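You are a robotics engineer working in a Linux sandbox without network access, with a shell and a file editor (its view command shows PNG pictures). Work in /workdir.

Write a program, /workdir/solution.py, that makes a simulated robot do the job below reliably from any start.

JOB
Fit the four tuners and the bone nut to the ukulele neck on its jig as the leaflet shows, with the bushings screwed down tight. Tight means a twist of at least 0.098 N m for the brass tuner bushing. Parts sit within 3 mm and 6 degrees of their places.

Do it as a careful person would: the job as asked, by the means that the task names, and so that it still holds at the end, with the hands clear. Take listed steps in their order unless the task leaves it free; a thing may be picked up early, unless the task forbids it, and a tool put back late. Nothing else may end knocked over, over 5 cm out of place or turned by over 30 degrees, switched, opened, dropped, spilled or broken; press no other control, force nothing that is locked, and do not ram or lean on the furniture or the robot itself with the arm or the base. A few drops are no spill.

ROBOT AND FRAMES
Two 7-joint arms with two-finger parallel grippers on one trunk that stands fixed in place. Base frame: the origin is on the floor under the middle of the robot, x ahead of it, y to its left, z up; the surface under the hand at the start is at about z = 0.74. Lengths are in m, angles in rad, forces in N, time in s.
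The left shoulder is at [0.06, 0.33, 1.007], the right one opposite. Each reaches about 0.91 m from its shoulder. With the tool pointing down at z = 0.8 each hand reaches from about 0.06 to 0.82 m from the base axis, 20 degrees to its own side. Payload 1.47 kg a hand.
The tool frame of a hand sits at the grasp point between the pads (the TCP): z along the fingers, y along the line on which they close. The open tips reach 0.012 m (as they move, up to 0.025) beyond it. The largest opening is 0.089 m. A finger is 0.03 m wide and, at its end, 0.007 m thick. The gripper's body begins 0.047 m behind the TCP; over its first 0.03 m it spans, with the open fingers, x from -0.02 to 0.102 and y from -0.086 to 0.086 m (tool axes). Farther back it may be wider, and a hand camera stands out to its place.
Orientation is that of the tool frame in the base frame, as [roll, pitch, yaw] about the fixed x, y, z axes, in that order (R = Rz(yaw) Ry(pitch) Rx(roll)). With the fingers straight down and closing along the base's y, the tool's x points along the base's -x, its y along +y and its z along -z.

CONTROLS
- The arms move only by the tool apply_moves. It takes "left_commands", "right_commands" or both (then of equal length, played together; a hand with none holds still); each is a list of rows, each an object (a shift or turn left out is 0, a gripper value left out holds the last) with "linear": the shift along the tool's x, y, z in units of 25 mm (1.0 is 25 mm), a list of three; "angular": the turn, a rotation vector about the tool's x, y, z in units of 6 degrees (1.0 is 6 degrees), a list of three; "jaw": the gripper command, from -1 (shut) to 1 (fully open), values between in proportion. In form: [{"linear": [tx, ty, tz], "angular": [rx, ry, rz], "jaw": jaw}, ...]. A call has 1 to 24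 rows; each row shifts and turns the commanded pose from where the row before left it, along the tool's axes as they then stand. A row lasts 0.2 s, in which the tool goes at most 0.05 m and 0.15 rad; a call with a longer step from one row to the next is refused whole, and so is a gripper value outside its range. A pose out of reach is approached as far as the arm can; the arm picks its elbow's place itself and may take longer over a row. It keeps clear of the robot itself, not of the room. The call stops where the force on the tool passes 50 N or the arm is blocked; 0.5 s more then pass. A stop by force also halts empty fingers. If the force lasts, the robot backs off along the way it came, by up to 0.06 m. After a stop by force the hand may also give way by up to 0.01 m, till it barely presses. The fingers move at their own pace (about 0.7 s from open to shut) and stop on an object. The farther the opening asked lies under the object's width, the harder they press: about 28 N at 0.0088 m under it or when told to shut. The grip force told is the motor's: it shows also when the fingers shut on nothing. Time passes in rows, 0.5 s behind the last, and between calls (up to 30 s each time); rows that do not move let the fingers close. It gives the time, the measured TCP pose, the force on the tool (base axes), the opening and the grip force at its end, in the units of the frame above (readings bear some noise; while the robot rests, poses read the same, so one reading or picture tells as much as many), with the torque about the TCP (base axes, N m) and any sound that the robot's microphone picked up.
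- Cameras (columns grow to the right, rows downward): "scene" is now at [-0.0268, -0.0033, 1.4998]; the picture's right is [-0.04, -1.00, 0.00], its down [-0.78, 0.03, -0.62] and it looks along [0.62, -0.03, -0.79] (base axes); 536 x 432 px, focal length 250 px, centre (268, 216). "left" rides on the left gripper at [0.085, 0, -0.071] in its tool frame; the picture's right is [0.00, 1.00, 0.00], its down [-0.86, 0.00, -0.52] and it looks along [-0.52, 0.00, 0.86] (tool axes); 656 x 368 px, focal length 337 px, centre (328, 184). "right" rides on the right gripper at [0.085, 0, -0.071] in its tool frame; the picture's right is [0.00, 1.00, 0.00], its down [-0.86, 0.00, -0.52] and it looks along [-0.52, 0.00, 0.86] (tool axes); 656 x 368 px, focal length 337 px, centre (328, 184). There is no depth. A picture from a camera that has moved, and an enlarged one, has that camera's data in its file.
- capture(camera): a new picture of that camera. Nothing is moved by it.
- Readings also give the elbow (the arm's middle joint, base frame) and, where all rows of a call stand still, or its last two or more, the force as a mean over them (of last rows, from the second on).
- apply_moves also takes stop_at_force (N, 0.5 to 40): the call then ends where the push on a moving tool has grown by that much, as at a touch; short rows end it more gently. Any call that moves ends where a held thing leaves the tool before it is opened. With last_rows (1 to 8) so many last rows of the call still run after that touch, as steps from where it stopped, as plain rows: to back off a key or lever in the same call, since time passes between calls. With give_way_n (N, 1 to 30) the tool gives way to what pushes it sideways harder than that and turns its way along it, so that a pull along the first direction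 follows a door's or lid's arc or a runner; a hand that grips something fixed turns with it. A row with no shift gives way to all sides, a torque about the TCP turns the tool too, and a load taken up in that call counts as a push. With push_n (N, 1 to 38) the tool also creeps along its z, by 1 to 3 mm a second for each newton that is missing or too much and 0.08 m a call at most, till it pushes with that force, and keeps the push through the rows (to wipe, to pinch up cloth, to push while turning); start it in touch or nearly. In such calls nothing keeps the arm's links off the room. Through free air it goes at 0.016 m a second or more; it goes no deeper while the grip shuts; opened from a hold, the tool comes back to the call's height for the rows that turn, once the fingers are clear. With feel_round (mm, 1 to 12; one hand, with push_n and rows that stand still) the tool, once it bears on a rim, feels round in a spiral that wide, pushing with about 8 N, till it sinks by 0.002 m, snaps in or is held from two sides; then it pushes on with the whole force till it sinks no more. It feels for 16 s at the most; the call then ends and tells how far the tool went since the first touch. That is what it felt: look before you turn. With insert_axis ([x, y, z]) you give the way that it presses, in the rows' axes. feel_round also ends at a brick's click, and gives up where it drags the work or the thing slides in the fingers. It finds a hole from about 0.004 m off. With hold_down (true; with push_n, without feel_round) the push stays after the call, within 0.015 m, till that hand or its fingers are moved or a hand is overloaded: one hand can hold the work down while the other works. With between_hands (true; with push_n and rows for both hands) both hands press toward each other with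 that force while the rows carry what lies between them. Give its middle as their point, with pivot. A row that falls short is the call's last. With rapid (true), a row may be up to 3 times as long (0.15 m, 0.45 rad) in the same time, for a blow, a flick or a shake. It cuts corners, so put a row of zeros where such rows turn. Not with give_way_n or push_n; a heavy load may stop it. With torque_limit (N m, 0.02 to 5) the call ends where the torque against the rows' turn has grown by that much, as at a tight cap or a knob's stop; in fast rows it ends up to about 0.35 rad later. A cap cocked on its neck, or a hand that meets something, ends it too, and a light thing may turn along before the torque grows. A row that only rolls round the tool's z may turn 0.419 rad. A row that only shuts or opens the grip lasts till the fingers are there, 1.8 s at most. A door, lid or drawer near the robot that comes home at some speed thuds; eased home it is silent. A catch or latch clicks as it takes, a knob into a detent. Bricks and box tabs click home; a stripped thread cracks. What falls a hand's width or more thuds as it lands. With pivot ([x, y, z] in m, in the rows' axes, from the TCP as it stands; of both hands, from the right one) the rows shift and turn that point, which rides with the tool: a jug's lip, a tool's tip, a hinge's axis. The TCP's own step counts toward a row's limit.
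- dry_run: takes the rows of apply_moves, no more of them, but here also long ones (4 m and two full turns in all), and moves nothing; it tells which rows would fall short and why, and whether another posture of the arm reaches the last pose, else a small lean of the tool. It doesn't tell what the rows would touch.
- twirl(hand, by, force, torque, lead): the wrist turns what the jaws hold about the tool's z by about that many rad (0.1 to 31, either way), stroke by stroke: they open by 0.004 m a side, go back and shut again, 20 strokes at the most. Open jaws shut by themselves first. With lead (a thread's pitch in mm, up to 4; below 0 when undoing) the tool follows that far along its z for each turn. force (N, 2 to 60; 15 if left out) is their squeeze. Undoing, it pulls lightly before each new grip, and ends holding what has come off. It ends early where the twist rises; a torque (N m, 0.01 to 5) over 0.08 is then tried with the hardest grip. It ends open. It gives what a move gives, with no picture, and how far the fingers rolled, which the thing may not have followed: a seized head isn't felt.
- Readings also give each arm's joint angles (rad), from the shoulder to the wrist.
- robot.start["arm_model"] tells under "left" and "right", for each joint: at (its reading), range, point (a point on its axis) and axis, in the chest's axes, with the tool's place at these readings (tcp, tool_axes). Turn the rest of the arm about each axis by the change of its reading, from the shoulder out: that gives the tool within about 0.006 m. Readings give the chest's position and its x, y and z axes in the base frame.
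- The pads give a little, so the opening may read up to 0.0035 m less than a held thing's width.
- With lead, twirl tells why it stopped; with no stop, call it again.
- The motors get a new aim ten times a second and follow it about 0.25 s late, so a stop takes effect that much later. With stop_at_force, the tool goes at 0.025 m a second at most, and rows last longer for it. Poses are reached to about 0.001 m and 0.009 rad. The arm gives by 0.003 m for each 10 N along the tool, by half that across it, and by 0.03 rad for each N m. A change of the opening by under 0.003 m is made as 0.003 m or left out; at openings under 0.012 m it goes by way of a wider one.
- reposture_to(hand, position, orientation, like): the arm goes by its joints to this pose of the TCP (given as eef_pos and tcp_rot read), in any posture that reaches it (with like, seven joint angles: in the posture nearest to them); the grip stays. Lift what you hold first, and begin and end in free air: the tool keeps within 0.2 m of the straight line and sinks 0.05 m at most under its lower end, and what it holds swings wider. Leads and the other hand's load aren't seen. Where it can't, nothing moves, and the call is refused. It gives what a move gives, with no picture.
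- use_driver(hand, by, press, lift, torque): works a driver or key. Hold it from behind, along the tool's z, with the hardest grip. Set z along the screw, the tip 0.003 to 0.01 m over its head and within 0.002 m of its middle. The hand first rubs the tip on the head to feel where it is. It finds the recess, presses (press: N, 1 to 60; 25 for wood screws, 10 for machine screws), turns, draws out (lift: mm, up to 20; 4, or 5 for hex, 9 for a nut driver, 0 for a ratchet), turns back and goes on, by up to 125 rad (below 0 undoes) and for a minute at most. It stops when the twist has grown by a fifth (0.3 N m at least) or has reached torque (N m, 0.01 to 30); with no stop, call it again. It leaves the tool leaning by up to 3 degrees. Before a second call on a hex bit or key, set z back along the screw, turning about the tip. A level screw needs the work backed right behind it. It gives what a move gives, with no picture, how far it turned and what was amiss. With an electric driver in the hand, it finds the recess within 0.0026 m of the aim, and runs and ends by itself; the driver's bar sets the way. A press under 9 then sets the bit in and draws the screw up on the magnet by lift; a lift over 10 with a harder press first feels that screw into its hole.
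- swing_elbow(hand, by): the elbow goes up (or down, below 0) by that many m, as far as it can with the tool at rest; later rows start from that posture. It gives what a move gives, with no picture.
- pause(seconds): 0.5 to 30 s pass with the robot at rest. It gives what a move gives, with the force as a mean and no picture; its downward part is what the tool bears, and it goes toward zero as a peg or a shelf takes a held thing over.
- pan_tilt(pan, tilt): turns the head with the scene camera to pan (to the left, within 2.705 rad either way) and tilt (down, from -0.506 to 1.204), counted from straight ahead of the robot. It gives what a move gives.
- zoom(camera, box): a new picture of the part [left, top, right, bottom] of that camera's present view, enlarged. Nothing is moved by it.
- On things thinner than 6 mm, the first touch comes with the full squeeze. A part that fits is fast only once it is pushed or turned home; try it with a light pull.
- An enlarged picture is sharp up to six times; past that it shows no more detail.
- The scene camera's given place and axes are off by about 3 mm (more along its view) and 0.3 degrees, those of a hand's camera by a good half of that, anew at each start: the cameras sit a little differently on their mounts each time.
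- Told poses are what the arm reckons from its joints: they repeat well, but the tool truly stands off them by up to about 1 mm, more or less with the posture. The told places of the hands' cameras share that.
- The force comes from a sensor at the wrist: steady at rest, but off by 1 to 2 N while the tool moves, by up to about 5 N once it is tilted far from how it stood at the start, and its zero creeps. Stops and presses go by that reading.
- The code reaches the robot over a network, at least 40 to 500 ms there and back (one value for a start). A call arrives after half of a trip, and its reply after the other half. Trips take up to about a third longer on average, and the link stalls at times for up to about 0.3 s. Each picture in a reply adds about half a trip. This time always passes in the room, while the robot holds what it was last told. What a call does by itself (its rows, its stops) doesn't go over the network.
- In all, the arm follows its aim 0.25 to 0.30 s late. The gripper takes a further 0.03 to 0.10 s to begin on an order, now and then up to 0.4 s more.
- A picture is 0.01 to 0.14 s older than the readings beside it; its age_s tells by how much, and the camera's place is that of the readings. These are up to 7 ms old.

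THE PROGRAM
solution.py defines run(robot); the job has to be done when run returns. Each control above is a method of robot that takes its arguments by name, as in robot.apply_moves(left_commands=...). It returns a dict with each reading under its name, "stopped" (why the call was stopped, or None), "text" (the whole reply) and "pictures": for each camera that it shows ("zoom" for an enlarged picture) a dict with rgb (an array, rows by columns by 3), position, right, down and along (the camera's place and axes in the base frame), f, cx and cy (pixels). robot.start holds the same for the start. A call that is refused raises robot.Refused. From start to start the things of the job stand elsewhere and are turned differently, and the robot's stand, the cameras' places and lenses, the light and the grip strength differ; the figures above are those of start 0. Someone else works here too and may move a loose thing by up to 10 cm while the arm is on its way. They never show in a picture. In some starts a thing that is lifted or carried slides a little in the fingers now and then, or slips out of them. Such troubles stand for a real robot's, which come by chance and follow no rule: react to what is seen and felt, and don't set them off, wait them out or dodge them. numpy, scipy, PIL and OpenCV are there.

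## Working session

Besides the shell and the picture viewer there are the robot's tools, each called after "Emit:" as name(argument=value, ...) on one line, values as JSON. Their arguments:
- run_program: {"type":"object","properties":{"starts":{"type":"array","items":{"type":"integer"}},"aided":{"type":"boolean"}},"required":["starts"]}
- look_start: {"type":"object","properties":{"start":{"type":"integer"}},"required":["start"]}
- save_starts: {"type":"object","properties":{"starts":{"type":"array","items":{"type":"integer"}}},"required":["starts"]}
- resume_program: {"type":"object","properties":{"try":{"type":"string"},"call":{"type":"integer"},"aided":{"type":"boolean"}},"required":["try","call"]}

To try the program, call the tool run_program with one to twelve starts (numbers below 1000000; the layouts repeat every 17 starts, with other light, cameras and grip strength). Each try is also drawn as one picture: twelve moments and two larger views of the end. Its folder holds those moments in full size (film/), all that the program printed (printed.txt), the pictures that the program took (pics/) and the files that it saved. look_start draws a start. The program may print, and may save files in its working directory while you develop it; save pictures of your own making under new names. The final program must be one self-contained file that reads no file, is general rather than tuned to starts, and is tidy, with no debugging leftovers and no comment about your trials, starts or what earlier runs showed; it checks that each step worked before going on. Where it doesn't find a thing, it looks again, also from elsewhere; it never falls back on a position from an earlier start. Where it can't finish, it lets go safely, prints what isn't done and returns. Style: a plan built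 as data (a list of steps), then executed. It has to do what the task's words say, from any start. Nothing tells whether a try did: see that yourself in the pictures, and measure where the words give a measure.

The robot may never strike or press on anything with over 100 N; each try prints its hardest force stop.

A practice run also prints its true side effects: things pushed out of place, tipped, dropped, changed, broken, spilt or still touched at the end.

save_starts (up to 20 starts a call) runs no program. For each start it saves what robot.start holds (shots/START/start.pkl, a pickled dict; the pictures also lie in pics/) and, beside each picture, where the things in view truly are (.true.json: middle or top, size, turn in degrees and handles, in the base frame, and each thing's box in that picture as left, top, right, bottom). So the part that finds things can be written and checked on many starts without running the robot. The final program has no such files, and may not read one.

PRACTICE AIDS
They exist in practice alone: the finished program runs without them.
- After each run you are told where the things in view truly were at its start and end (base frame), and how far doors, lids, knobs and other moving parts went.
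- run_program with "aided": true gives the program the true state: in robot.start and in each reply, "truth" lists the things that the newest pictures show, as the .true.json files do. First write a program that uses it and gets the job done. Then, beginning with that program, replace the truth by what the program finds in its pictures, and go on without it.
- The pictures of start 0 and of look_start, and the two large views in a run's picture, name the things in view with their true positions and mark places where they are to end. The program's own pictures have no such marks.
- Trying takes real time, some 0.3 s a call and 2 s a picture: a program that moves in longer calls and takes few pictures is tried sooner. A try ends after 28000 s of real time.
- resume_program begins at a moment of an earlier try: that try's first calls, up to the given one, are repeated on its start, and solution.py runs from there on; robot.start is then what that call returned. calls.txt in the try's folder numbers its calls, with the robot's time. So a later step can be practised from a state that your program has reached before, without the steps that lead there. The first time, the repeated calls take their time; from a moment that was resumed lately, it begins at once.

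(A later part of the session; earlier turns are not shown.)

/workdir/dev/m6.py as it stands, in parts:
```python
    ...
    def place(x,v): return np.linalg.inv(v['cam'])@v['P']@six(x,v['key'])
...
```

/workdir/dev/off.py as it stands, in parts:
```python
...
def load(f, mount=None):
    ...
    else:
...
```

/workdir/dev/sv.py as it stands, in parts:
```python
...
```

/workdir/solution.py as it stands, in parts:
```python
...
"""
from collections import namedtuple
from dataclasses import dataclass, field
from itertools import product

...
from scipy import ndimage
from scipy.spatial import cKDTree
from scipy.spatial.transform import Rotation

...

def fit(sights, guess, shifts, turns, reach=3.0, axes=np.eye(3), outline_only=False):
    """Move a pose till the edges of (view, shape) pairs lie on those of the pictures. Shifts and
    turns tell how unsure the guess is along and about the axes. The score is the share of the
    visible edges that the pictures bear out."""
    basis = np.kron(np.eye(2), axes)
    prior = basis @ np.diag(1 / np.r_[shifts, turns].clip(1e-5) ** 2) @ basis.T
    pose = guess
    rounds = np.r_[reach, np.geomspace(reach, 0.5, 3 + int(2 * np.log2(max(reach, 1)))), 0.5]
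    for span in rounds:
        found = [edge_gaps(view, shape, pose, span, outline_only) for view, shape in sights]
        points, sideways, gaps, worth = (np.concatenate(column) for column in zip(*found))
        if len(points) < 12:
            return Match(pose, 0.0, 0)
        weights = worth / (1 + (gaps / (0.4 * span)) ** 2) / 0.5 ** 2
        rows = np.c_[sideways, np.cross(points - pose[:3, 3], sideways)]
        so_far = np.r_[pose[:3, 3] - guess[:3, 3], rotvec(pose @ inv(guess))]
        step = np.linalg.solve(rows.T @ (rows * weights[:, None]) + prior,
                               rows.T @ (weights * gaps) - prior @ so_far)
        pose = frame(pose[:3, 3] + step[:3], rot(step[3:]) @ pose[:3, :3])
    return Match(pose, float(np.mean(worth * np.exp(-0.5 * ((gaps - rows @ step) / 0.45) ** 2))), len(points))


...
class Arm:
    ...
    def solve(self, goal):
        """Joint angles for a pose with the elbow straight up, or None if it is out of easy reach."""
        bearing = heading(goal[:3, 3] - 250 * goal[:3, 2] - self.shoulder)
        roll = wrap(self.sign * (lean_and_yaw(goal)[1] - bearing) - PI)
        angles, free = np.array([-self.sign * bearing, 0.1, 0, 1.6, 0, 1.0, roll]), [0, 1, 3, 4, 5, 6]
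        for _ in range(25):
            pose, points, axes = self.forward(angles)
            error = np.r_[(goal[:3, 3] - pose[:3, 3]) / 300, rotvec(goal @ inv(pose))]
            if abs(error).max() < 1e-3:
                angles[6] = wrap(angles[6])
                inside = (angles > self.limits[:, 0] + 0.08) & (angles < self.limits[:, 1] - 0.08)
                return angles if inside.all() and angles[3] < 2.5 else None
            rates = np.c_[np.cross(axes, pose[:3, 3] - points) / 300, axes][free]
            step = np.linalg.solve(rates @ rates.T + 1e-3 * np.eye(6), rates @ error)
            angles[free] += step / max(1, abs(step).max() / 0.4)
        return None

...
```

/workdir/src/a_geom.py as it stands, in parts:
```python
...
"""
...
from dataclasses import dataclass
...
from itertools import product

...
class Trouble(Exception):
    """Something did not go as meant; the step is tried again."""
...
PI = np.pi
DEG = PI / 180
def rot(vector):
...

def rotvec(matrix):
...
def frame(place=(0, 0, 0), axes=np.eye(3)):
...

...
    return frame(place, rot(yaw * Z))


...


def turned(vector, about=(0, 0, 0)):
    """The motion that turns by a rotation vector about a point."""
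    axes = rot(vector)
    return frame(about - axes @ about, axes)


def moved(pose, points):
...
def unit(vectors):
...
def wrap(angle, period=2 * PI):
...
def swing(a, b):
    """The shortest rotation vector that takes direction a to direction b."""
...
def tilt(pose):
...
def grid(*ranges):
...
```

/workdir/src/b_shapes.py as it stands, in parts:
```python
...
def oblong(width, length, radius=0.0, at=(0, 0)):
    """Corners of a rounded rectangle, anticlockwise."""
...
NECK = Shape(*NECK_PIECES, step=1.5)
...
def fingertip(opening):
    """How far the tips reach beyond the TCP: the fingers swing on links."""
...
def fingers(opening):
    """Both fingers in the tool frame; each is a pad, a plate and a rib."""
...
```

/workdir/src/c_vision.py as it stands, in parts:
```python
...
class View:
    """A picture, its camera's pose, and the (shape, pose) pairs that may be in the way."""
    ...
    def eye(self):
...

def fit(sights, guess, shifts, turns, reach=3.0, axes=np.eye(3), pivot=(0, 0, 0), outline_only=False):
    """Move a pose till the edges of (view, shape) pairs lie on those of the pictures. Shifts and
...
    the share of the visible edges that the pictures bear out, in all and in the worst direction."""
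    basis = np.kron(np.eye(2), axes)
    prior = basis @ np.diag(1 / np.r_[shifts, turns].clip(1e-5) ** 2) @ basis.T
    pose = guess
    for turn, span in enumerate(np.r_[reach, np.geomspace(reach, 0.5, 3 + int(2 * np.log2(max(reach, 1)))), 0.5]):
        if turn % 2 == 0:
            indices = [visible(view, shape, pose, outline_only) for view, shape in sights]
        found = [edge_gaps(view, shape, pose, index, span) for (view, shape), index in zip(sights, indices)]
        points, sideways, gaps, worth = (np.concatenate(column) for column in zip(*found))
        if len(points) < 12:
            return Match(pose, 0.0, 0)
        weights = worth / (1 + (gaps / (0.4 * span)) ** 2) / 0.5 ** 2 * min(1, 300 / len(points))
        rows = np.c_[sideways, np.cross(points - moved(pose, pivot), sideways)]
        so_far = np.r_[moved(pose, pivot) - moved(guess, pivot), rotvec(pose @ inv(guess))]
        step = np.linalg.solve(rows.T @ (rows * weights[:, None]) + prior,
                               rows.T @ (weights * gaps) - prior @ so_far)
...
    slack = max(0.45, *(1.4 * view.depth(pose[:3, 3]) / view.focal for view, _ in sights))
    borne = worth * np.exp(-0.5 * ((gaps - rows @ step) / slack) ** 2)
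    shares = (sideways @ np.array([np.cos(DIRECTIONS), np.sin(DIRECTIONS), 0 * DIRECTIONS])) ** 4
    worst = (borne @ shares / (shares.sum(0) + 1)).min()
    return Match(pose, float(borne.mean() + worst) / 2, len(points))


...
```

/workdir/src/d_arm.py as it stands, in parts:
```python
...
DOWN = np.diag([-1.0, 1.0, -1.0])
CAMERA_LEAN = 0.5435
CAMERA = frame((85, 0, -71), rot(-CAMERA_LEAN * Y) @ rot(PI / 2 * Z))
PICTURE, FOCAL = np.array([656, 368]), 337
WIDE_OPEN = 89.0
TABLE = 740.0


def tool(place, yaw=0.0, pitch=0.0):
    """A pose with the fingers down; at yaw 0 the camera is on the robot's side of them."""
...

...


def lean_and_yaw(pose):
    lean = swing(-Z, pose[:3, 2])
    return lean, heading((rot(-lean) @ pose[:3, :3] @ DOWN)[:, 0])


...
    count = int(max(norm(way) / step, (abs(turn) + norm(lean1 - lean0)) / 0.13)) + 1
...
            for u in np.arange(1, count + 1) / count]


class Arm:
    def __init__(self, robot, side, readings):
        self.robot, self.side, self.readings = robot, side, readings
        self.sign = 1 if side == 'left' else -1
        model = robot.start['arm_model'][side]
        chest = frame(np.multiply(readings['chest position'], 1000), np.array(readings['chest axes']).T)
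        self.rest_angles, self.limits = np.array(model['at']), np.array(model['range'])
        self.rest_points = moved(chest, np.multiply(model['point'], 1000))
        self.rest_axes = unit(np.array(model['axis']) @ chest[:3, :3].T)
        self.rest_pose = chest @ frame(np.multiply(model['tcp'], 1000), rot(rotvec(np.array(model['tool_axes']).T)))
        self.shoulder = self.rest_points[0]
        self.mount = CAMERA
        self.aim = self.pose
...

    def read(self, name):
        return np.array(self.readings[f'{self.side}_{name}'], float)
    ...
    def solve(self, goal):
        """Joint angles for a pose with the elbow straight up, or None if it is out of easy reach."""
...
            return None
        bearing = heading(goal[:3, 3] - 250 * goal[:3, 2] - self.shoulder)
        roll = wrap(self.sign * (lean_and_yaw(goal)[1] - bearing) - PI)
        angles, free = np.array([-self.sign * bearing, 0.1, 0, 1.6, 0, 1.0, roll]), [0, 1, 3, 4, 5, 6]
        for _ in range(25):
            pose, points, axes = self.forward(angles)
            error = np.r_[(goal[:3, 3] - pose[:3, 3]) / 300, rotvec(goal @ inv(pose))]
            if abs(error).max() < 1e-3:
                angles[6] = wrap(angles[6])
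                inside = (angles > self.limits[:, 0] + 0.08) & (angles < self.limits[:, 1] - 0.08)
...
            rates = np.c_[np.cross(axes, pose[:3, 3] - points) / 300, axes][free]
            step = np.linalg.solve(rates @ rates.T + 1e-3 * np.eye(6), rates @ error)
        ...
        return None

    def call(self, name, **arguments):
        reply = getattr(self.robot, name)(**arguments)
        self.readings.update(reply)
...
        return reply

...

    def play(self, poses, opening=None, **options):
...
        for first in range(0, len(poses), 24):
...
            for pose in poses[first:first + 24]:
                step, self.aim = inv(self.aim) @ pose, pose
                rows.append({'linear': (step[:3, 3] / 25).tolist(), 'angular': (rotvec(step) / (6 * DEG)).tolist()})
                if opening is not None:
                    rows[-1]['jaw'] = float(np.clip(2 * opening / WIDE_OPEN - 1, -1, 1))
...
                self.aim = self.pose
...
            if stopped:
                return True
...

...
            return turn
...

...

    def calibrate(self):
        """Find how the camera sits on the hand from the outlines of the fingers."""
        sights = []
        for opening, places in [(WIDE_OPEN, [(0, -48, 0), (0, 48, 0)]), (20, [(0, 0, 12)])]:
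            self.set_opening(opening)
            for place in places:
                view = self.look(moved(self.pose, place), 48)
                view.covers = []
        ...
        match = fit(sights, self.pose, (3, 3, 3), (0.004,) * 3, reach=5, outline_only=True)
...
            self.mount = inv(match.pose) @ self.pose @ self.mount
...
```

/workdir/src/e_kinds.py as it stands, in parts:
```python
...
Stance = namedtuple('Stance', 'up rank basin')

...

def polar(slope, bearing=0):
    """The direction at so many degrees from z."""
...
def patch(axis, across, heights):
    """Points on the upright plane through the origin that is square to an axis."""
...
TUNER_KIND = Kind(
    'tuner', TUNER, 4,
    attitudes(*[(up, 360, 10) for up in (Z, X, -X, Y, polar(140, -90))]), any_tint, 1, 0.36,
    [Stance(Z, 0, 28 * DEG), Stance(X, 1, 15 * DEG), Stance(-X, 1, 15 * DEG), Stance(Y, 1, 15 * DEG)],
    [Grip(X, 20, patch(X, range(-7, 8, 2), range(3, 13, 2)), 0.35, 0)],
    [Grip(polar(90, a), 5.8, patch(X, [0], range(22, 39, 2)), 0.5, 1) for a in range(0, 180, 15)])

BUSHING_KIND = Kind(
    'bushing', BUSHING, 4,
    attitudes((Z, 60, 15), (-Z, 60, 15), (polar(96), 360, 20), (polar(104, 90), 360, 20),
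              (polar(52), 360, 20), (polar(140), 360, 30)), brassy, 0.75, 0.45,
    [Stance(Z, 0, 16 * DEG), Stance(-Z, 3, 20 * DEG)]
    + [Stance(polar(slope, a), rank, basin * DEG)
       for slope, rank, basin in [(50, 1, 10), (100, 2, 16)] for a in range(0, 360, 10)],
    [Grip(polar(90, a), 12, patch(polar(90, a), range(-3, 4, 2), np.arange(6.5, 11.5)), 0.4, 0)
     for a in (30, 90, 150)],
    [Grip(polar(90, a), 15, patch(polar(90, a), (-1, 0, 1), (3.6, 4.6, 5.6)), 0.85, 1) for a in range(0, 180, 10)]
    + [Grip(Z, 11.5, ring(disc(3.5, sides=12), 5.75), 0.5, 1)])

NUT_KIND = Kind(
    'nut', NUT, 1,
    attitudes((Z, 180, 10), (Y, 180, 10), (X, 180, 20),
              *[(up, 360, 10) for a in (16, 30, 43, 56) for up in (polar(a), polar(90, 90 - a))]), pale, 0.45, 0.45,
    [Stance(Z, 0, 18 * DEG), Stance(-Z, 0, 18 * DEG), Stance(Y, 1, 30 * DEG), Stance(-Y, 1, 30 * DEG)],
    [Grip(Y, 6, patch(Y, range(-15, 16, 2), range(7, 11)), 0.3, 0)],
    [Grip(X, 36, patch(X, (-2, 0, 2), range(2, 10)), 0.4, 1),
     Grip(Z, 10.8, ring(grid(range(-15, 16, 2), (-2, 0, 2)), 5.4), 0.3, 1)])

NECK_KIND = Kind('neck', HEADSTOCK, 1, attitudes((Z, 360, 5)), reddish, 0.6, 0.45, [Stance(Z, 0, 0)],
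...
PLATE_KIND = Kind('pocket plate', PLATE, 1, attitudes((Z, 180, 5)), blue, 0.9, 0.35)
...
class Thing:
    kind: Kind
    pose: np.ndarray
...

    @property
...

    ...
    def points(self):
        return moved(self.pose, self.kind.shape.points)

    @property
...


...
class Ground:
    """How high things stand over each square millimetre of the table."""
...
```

View /workdir/v/a.png

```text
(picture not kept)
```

```bash
cd /workdir && python3 - <<'E'
s=open('src/e_kinds.py').read()
s=s.replace('''# A way to be gripped: the line on which the jaws close, the width, and points midway between the
# faces that the pads should cover.
Grip = namedtuple('Grip', 'axis width patch cost')''','''# A way to be gripped: the line on which the jaws close, the width, points midway between the faces
# of which the pads must cover a share, and how little it is liked.
Grip = namedtuple('Grip', 'axis width patch share cost')''')
s=s.replace("range(3, 13, 2)), 0)]","range(3, 13, 2)), 0.35, 0)]").replace("range(22, 39, 2)), 1) for","range(22, 39, 2)), 0.5, 1) for")
s=s.replace("np.arange(6.5, 11.5)), 0) for a in (30, 90, 150)],","np.arange(6.5, 11.5)), 0.4, 0)\n     for a in (30, 90, 150)],")
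s=s.replace("(3.6, 4.6, 5.6)), 1) for a in range(0, 180, 15)]","(3.6, 4.6, 5.6)), 0.85, 1) for a in range(0, 180, 10)]").replace("5.75), 1)])","5.75), 0.5, 1)])")
s=s.replace("range(6, 11)), 0)],","range(7, 11)), 0.3, 0)],").replace("range(2, 10)), 1),","range(2, 10)), 0.4, 1),").replace("5.4), 1)])","5.4), 0.3, 1)])")
s=s.replace("""reddish, 0.6, 0.45)""","""reddish, 0.6, 0.45, [Stance(Z, 0, 0)],
                 [Grip(X, 34.4 - y / 25, patch(X, range(-12, 13, 4), range(4, 19, 2)) + y * Y, 0.6, (-100 - y) / 20)
                  for y in (-100, -120, -140)])""")
s=s.replace('''    kind: Kind
    pose: np.ndarray
''','''    kind: Kind
    pose: np.ndarray
    fixed: bool = False
    tight: bool = False
''')
s=s.replace('''        return moved(self.pose, self.kind.shape.points)
''','''        return moved(self.pose, self.kind.shape.points)

    @property
    def body(self):
        return NECK if self.kind is NECK_KIND else self.kind.shape, self.pose
''')
open('src/e_kinds.py','w').write(s)

s=open('src/c_vision.py').read()
s=s.replace("axes=np.eye(3), outline_only=False):","axes=np.eye(3), pivot=(0, 0, 0), outline_only=False):")
s=s.replace("turns tell how unsure the guess is along and about the axes. The score is the share of the\n    visible edges","turns tell how unsure the guess is along and about the axes, at a pivot in the shape. The score is\n    the share of the visible edges")
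s=s.replace("np.cross(points - pose[:3, 3], sideways)]","np.cross(points - moved(pose, pivot), sideways)]")
s=s.replace("np.r_[pose[:3, 3] - guess[:3, 3], rotvec","np.r_[moved(pose, pivot) - moved(guess, pivot), rotvec")
s=s.replace("pose = frame(pose[:3, 3] + step[:3], rot(step[3:]) @ pose[:3, :3])","pose = frame(step[:3]) @ turned(step[3:], moved(pose, pivot)) @ pose")
open('src/c_vision.py','w').write(s)

s=open('src/a_geom.py').read()
s=s.replace("from dataclasses import dataclass, field\n","from dataclasses import dataclass\nfrom functools import cache\n").replace("from scipy.spatial import cKDTree\n","").replace("from collections import namedtuple","from collections import Counter, namedtuple")
s=s.replace('''def turned(vector''','''def upright(place, yaw=0.0):
    return frame(place, rot(yaw * Z))


def raised(pose, height):
    return frame(height * Z) @ pose


def turned(vector''')
open('src/a_geom.py','w').write(s)

s=open('src/d_arm.py').read()
s=s.replace('''def lean_and_yaw(pose):''','''def lookout(target, distance, bearing, lean, aside=0.0):
    """The tool's pose from which its camera looks along a bearing at a target, leaning from straight down."""
    pose = tool((0, 0, 0), bearing, CAMERA_LEAN - lean)
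    return frame(target - moved(pose @ CAMERA, (-aside, 0, distance))) @ pose


def lean_and_yaw(pose):''')
s=s.replace('''        self.aim = self.pose

    def read''','''        self.aim = self.pose
        self.load = None
        self.parked = self.still = False

    def read''')
s=s.replace('''                return angles if inside.all() and angles[3] < 2.5 else None''','''                easy = angles[3] < 2.5 and abs(angles[5]) > 0.25 and points[:, 2].min() > TABLE + 75
                return angles if inside.all() and easy else None''')
s=s.replace('''        """Joint angles for a pose with the elbow straight up, or None if it is out of easy reach."""
''','''        """Joint angles for a pose with the elbow straight up, or None if it is out of easy reach."""
        if norm(goal[:3, 3] - 250 * goal[:3, 2] - self.shoulder) > 800:
            return None
''')
a=s.index("    def call(self"); b=s.index("    def calibrate")
s=s[:a]+'''    def call(self, name, **arguments):
        reply = getattr(self.robot, name)(**arguments)
        self.readings.update(reply)
        self.parked, self.still = False, name == 'pause'
        return reply

    def rest(self):
        if not self.still:
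            self.call('pause', seconds=0.5)

    def play(self, poses, opening=None, **options):
        """Send the tool through poses; tells whether a touch stopped it."""
        for first in range(0, len(poses), 24):
            rows, start = [], self.aim[:3, 3]
            for pose in poses[first:first + 24]:
                step, self.aim = inv(self.aim) @ pose, pose
                rows.append({'linear': (step[:3, 3] / 25).tolist(), 'angular': (rotvec(step) / (6 * DEG)).tolist()})
                if opening is not None:
                    rows[-1]['jaw'] = float(np.clip(2 * opening / WIDE_OPEN - 1, -1, 1))
            stopped = self.call('apply_moves', **{self.side + '_commands': rows}, **options)['stopped'] or ''
            if "row's line" in stopped:
                way = unit(self.aim[:3, 3] - start)
                self.aim = frame(way * (way @ (self.pose - self.aim)[:3, 3])) @ self.aim
            elif stopped or 'push_n' in options:
                self.aim = self.pose
            if self.load and opening is None and self.opening < self.load.grip.width - 4:
                name, self.load = self.load.thing.kind.name, None
                raise Trouble(f'the {name} slipped out of the fingers')
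            if stopped and not options:
                raise Trouble(f'the {self.side} arm was stopped: {stopped}')
            if stopped:
                return True
        return False

    def wrist_turn(self, goal):
        """The change of yaw to a goal, the way round that the wrist allows."""
        turn, angles = wrap(lean_and_yaw(goal)[1] - lean_and_yaw(self.aim)[1]), self.solve(goal)
        if angles is None:
            return turn
        return turn + 2 * PI * round((self.sign * (angles[6] - self.angles[6]) - turn) / (2 * PI))

    def move(self, goal, step=40.0, **options):
        return self.play(line(self.aim, goal, step), **options)

    def shift(self, way, step=40.0, **options):
        return self.move(frame(way) @ self.aim, step, **options)

    def settle(self, goal):
        """Move to a goal nearby and take out what the arm falls short by."""
        self.move(goal, 10)
        for _ in range(2):
            self.rest()
            error = (goal - self.pose)[:3, 3]
            if norm(error) > 0.5:
                self.shift(error)

    def set_opening(self, opening):
        if abs(opening - self.opening) > 1.5:
            self.play([self.aim], opening)

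    def straighten(self, goal):
        """Go to a pose in free air by the joints, so that the elbow ends straight up."""
        self.call('reposture_to', hand=self.side, position=(goal[:3, 3] / 1000).tolist(),
                  orientation=Rotation.from_matrix(goal[:3, :3]).as_euler('xyz').tolist(),
                  like=self.solve(goal).tolist())
        self.aim = goal

    def look(self, point, width):
        """An enlarged picture round a point, about that wide there."""
        self.rest()
        camera = self.pose @ self.mount
        local = moved(inv(camera), point)
        half = PICTURE / 2 * np.clip(width * FOCAL / local[2] / PICTURE[1], 1 / 6, 1)
        middle = np.clip(PICTURE / 2 + FOCAL * local[:2] / local[2], half, PICTURE - half)
        reply = self.robot.zoom(camera=self.side, box=np.r_[middle - half, middle + half].tolist())
        return View(self.side, reply['pictures']['zoom'], camera, [(fingers(self.opening), self.pose)])

'''+s[b:]
s=s.replace('''            self.set_opening(opening)
            self.rest()
''','''            self.set_opening(opening)
''')
s=s.replace('''        self.mount = inv(match.pose) @ self.pose @ self.mount
        return match.score''','''        if match.score > 0.55:
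            self.mount = inv(match.pose) @ self.pose @ self.mount
        return match.score > 0.55''')
s=s.replace('''class Arm:
''','''def line(start, goal, step=40.0, turn=None):
    """Poses on the straight way between two poses; turn is the change of yaw, if not the shortest."""
    (lean0, yaw0), (lean1, yaw1) = lean_and_yaw(start), lean_and_yaw(goal)
    turn, way = wrap(yaw1 - yaw0) if turn is None else turn, (goal - start)[:3, 3]
    count = int(max(norm(way) / step, (abs(turn) + norm(lean1 - lean0)) / 0.13)) + 1
    return [frame(start[:3, 3] + way * u, rot(lean0 + (lean1 - lean0) * u) @ rot((yaw0 + turn * u) * Z) @ DOWN)
            for u in np.arange(1, count + 1) / count]


class Arm:
''')
s=s.replace("WIDE_OPEN = 89.0\n","WIDE_OPEN = 89.0\nTABLE = 740.0\n")
open('src/d_arm.py','w').write(s)
s=open('src/e_kinds.py').read()
s=s.replace("TABLE = 740.0\n","")
open('src/e_kinds.py','w').write(s)
E
cat > src/f_grasp.py <<'E'


# ---------------------------------------------------------------- choosing a grasp

def rim(width, length, radius):
    """Points (x, 0, z) round the edge of a finger's plate whose tip is at z = 0."""
    corners = oblong(width, 2 * length, radius, (0, -length))
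    points = np.vstack([np.linspace(a, b, int(norm(b - a) / 3) + 1, endpoint=False)
                        for a, b in zip(corners, np.roll(corners, -1, 0))])
    return np.insert(points[points[:, 1] > -length], 1, 0, axis=1)


@cache
def finger_points(width, opening):
    """Points on the space that the fingers take from an opening to a width, in the tool frame."""
    tip, plate = max(fingertip(width), fingertip(opening)), opening / 2 + 6.9
    layers = [rim(31.4, 36, 3.7) + (0, y, tip) for y in np.linspace(width / 2, plate, int((plate - width / 2) / 4) + 2)]
    finger = np.vstack([*layers, rim(19, 28, 6.8) + (0, opening / 2 + 12.3, tip - 8)])
    return np.vstack([finger, finger * (1, -1, 1)])


@cache
def body_points(opening):
    """Points on the rest of the hand: the fingers' roots, their links, the camera and the wrist."""
    tip, half, points = fingertip(opening), opening / 2, []
    for low, high in [((-16, -half - 26, tip - 52), (16, half + 26, tip - 36)),
                      ((-20, -half - 42, -100), (20, half + 42, tip - 50)),
                      ((0, -45, -100), (102, 45, -47)), ((-50, -50, -250), (50, 50, -95))]:
        box = grid(*[np.linspace(a, b, int((b - a) / 12) + 2) for a, b in zip(low, high)])
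        points.append(box[((box == low) | (box == high)).any(1)])
    return np.vstack(points)


def hand_points(opening):
    opening = round(opening)
    return np.vstack([finger_points(opening, opening), body_points(opening)])


def off_pad(points):
    """How far points are outside the outline of a pad whose finger's tip is at z = 0."""
    beyond = np.stack([abs(points[..., 0]) - 11.45, points[..., 2] + 4.4], -1)
    return norm(beyond.clip(0), axis=-1) + beyond.max(-1).clip(None, 0) - 3.3


def crowding(ground, points):
    """A cost for how near sets of finger points come to the ground; endless where they would touch."""
    room = ground.room(points, 1)
    cost = (2.5 - room).clip(0) + 3 * (ground.room(points, 3) < 0) + (ground.room(points, 5) < 0)
    return np.where(room < 0.9, np.inf, cost)


def rough_grips(thing):
    """Grips across a thing wherever its two outermost spots lie opposite each other."""
    grips, points = [], thing.kind.shape.points
    for bearing in range(0, 180, 10):
        axis = polar(90, bearing) @ thing.pose[:3, :3]
        along = points @ axis
        ends = [points[along > along.max() - 1], points[along < along.min() + 1]]
        if unit(ends[0].mean(0) - ends[1].mean(0)) @ axis > np.cos(25 * DEG):
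            spots = np.vstack([end[np.linspace(0, len(end) - 1, 8).astype(int)] for end in ends])
            spots += np.outer((along.max() + along.min()) / 2 - spots @ axis, axis)
            grips.append(Grip(axis, round(np.ptp(along)), spots, 0.7, 12))
    return grips


# Where the middle of the fingertips may lie from the middle of a grip, in the tool's axes.
TIP_PLACES = grid(np.arange(-14, 15, 2), [0], np.arange(-2, 13, 0.75))

# The pose is the tool's; sequel is what was chosen for afterwards.
Grasp = namedtuple('Grasp', 'cost pose grip opening sequel')


def grasps(thing, ground, grips, pitches, afterwards):
    """Ways to take a thing, the best first. afterwards(axes, places, fingers) gives a further cost and
    a sequel for the tool at each of the places."""
    found = []
    for grip, sign in product(grips, (1, -1)):
        across = sign * thing.pose[:3, :3] @ grip.axis
        down, spots = unit(across[2] * across - Z), moved(thing.pose, grip.patch)
        centre = spots.mean(0)
        for pitch in pitches if abs(across[2]) < 0.6 else ():
            axes = rot(pitch * DEG * across) @ np.c_[np.cross(across, down), across, down]
            cover = (-off_pad((spots - centre) @ axes - TIP_PLACES[:, None]) / 1.5).clip(0, 1).mean(1)
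            tips, cover = TIP_PLACES[cover >= grip.share], cover[cover >= grip.share]
            local = (thing.points[::3] - centre) @ axes
            proud = local[abs(local[:, 1]) > grip.width / 2 + 0.6]
            free = off_pad(proud - tips[:, None]).min(1, initial=9) > 1.8
            places = centre + (tips - fingertip(grip.width) * Z) @ axes.T
            base = grip.cost + 6 * (1 - cover) + abs(tips[:, 0]) / 6 + abs(pitch) / 20 + 10 * abs(across[2])
            for gap, penalty in ((4, 0), (2.5, 4)):
                opening = max(round(grip.width + 2 * gap), 12)
                hand = finger_points(grip.width, opening)
                free_here = np.flatnonzero(free)
                free_here = free_here[ground.room(places[free_here, None] + hand[::7] @ axes.T, 1) > 0.9]
                if len(free_here):
                    extra, sequels = afterwards(axes, places[free_here], hand)
                    costs = (base[free_here] + penalty + extra
                             + crowding(ground, places[free_here, None] + hand @ axes.T))
                    best = costs.argmin()
                    pose = frame(places[free_here[best]], axes)
                    if costs[best] < np.inf and ground.room(moved(pose, body_points(opening)), 6) > 4:
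                        found.append(Grasp(costs[best], pose, grip, opening, sequels[best]))
    return sorted(found, key=lambda grasp: grasp.cost)


def fitting_grasps(thing, ground, goal):
    """Upright grasps with which a thing can be brought to its place."""
    carry = goal @ inv(thing.pose)

    def fits_there(axes, places, hand):
        costs = crowding(ground, moved(carry, places[:, None] + hand @ axes.T))
        off_centre = abs((places - thing.pose[:3, 3]) @ axes[:, 0]) > 8.5
        return np.where(off_centre & (thing.kind is not NECK_KIND), np.inf, costs), [None] * len(places)

    return grasps(thing, ground, thing.kind.fitting_grips, [0], fits_there)


def turning_grasps(thing, ground):
    """Grasps from which a thing can be set down on bare table, as near upright as may be.
    The sequel is the tool's pitch and its height over the table there."""
    pitches = np.arange(20, -71, -5) * DEG
    ups = np.array([tool((0, 0, 0), 0, pitch)[2, :3] for pitch in pitches])
    stance_ups, ranks, basins = map(np.array, zip(*thing.kind.stances))

    def set_down(axes, places, hand):
        up = ups @ axes.T
        off = np.arccos((up @ thing.pose[:3, :3] @ stance_ups.T).clip(-1, 1)) / basins
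        costs = np.where(off < 1, 30 * ranks + 5 * off ** 2, 150).min(1) + abs(pitches) / (25 * DEG)
        standing = places @ up.T - (thing.points @ up.T).min(0)
        least = np.maximum(1.2 - (hand @ ups.T).min(0), 6 - (body_points(20) @ ups.T).min(0))
        drops = (least - standing).clip(0)
        costs = np.where(drops < 4, costs + 2.5 * drops, np.inf)
        best = np.arange(len(places)), costs.argmin(1)
        return costs[best], np.c_[pitches[best[1]], (standing + drops)[best]]

    grips = [*thing.kind.fitting_grips, *thing.kind.other_grips, *rough_grips(thing)]
    return grasps(thing, ground, grips, (20, 10, 5, 0, -5, -10, -20, -35, -50), set_down)
E
cat > dev/g1.py <<'E'
exec(open('/workdir/dev/sv.py').read())
import os
KS=dict(tuner=TUNER_KIND,bushing=BUSHING_KIND,nut=NUT_KIND)
def stance(K,up,yaw=0,at=(400,0)):
    R=rot(yaw*Z)@rot(swing(unit(up+1e-6*X),Z)); return Thing(K,frame((*at,740-(K.shape.points@R[2]).min()),R))
g=Ground()
for k,up in [('tuner',Z),('tuner',X),('tuner',Y),('tuner',polar(140,-90)),('bushing',Z),('bushing',-Z),('bushing',polar(96)),('bushing',polar(104,90)),('bushing',polar(52)),('bushing',polar(52,17)),('nut',Z),('nut',Y),('nut',X),('nut',polar(55)),('nut',polar(90,50))]:
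    th=stance(KS[k],up); t=time.time(); G=turning_grasps(th,g); dt=time.time()-t
    for b in G[:2]:
        H=inv(b.pose)@th.pose; P=tool((0,0,b.sequel[1]),0,b.sequel[0])@H
        c=moved(H,b.grip.patch.mean(0))
        print(k,up.round(2),len(G),f'{dt:.1f}s cost {b.cost:.1f} w {b.grip.width} o {b.opening} lean {norm(lean_and_yaw(b.pose)[0])/DEG:.0f} off {c[0]:.0f} bite {fingertip(b.grip.width)-c[2]:.1f} tipz {moved(b.pose,finger_points(b.grip.width,b.opening))[:,2].min()-740:.1f} -> pitch {b.sequel[0]/DEG:.0f} tilt {tilt(P)/DEG:.0f} drop {moved(P,th.kind.shape.points)[:,2].min():.1f}')
        if b is G[0] and G[1].cost-b.cost<.2: break
E
python3 dev/g1.py
```

```text
tuner [0. 0. 1.] 656 6.4s cost 1.0 w 5.8 o 14 lean 0 off 0 bite 10.8 tipz 18.6 -> pitch 0 tilt 0 drop -0.0
tuner [1. 0. 0.] 538 2.1s cost 10.9 w 5.8 o 14 lean 20 off 2 bite 2.5 tipz 2.1 -> pitch -45 tilt 25 drop 0.0
tuner [1. 0. 0.] 538 2.1s cost 14.8 w 5.8 o 12 lean 20 off 2 bite 2.5 tipz 2.2 -> pitch -45 tilt 25 drop 0.0
tuner [0. 1. 0.] 390 1.8s cost 31.5 w 20 o 28 lean 0 off 0 bite 6.3 tipz 2.4 -> pitch 0 tilt 90 drop -0.0
tuner [ 0.   -0.64 -0.77] 88 2.1s cost 150.0 w 20 o 28 lean 0 off -0 bite 10.8 tipz 15.7 -> pitch 0 tilt 140 drop -0.0
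bushing [0. 0. 1.] 1166 2.1s cost 2.2 w 12 o 20 lean 0 off -0 bite 2.5 tipz 5.9 -> pitch 0 tilt 0 drop -0.0
bushing [-0. -0. -1.] 1152 3.1s cost 91.0 w 15 o 23 lean 0 off 0 bite 4.0 tipz 2.8 -> pitch 0 tilt 180 drop 0.0
bushing [ 0.99  0.   -0.1 ] 716 1.9s cost 36.8 w 15 o 23 lean 5 off 10 bite 3.3 tipz 2.3 -> pitch -35 tilt 56 drop -0.0
bushing [ 0.    0.97 -0.24] 674 2.0s cost 42.9 w 15 o 23 lean 35 off 8 bite 3.2 tipz 1.7 -> pitch 10 tilt 59 drop 1.3
bushing [ 0.    0.97 -0.24] 674 2.0s cost 43.3 w 15 o 23 lean 10 off 6 bite 3.2 tipz 1.0 -> pitch -35 tilt 59 drop 1.4
bushing [0.79 0.   0.62] 636 2.1s cost 6.5 w 12 o 20 lean 35 off 6 bite 1.8 tipz 3.0 -> pitch 15 tilt 2 drop 0.0
bushing [0.79 0.   0.62] 636 2.1s cost 8.9 w 12 o 20 lean 10 off 12 bite 2.5 tipz 1.8 -> pitch -35 tilt 7 drop 0.0
bushing [0.75 0.23 0.62] 642 2.3s cost 12.4 w 15 o 23 lean 35 off 12 bite 3.3 tipz 2.1 -> pitch 5 tilt 12 drop 1.2
bushing [0.75 0.23 0.62] 642 2.3s cost 13.9 w 15 o 23 lean 35 off 12 bite 3.2 tipz 1.1 -> pitch 5 tilt 12 drop 1.3
nut [0. 0. 1.] 64 0.5s cost 0.8 w 6 o 14 lean 0 off 0 bite 5.5 tipz 2.7 -> pitch 0 tilt 0 drop -0.0
nut [0. 1. 0.] 24 0.4s cost 35.4 w 36 o 44 lean 0 off 0 bite 1.7 tipz 1.2 -> pitch 0 tilt 90 drop 0.0
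nut [1. 0. 0.] 192 1.8s cost 151.1 w 6 o 14 lean 0 off 0 bite 12.3 tipz 5.5 -> pitch 0 tilt 90 drop 0.0
nut [0.82 0.   0.57] 60 1.1s cost 4.0 w 6 o 14 lean 35 off 0 bite 5.5 tipz 7.3 -> pitch 15 tilt 5 drop -0.0
nut [0.82 0.   0.57] 60 1.1s cost 5.6 w 6 o 14 lean 20 off -0 bite 2.5 tipz 12.7 -> pitch -30 tilt 5 drop 0.1
nut [0.64 0.77 0.  ] 64 0.6s cost 35.1 w 10.8 o 19 lean 20 off -0 bite 7.0 tipz 2.9 -> pitch 0 tilt 90 drop 0.0
```

```bash
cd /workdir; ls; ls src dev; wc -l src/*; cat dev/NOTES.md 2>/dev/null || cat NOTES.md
```

```text
NOTES.md
dev
pics
runs
shots
solution.py
src
start0
tab.py
v
dev:
build.py
c1.py
dbg.py
e1.py
e2.py
e3.py
e4.py
e5.py
ebase.py
fing.pkl
g1.py
lib0.py
lib1.py
m1.py
m2.py
m3.py
m4.py
m5.py
m6.py
m7.py
meas.py
mont.py
mounts.pkl
off.py
s1.py
s2.py
s3.py
s4.py
s5.py
s6.py
s7.py
s8.py
sv.py
t1.py
t2.py
t3.py
x13left.pkl

src:
a_geom.py
b_shapes.py
c_vision.py
d_arm.py
e_kinds.py
f_grasp.py
   96 src/a_geom.py
  187 src/b_shapes.py
  186 src/c_vision.py
  187 src/d_arm.py
  259 src/e_kinds.py
  137 src/f_grasp.py
 1052 total
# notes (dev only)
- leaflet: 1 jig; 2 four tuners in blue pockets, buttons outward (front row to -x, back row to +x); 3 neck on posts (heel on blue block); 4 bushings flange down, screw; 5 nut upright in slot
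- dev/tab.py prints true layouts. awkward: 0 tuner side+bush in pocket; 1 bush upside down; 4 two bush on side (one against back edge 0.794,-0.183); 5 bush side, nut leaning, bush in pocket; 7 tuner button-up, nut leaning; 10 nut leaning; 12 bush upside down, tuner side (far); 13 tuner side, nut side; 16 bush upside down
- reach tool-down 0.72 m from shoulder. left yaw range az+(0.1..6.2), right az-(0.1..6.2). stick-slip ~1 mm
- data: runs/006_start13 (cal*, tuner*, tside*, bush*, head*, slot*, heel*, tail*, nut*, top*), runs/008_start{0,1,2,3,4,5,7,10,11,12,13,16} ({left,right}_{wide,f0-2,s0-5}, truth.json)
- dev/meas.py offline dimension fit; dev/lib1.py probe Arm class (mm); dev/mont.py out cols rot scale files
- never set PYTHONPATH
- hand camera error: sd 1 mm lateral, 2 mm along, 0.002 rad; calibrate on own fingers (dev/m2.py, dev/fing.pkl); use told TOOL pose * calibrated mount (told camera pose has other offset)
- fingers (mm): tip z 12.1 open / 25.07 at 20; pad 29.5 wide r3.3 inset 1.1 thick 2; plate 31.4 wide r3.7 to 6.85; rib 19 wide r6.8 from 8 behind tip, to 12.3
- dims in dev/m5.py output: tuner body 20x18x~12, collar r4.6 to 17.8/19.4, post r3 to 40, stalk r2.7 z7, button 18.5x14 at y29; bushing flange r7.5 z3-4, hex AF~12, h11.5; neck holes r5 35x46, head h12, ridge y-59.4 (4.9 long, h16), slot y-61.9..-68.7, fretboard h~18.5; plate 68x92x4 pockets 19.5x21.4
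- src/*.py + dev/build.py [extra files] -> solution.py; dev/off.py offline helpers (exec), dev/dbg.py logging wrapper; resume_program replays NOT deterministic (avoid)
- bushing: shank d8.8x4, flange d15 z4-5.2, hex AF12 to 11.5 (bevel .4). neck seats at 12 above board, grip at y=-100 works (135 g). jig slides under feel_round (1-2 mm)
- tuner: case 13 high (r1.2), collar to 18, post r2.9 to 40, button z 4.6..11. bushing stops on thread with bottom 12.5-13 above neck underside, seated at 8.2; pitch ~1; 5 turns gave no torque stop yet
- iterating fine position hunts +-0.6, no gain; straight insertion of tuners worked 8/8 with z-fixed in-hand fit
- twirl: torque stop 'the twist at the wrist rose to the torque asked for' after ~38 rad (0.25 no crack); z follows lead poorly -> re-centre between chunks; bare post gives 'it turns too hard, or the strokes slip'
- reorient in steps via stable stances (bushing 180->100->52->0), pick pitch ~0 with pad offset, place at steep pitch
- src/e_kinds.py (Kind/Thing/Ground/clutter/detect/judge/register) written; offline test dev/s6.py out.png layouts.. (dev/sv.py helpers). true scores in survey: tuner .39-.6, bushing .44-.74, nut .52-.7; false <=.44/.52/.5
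```

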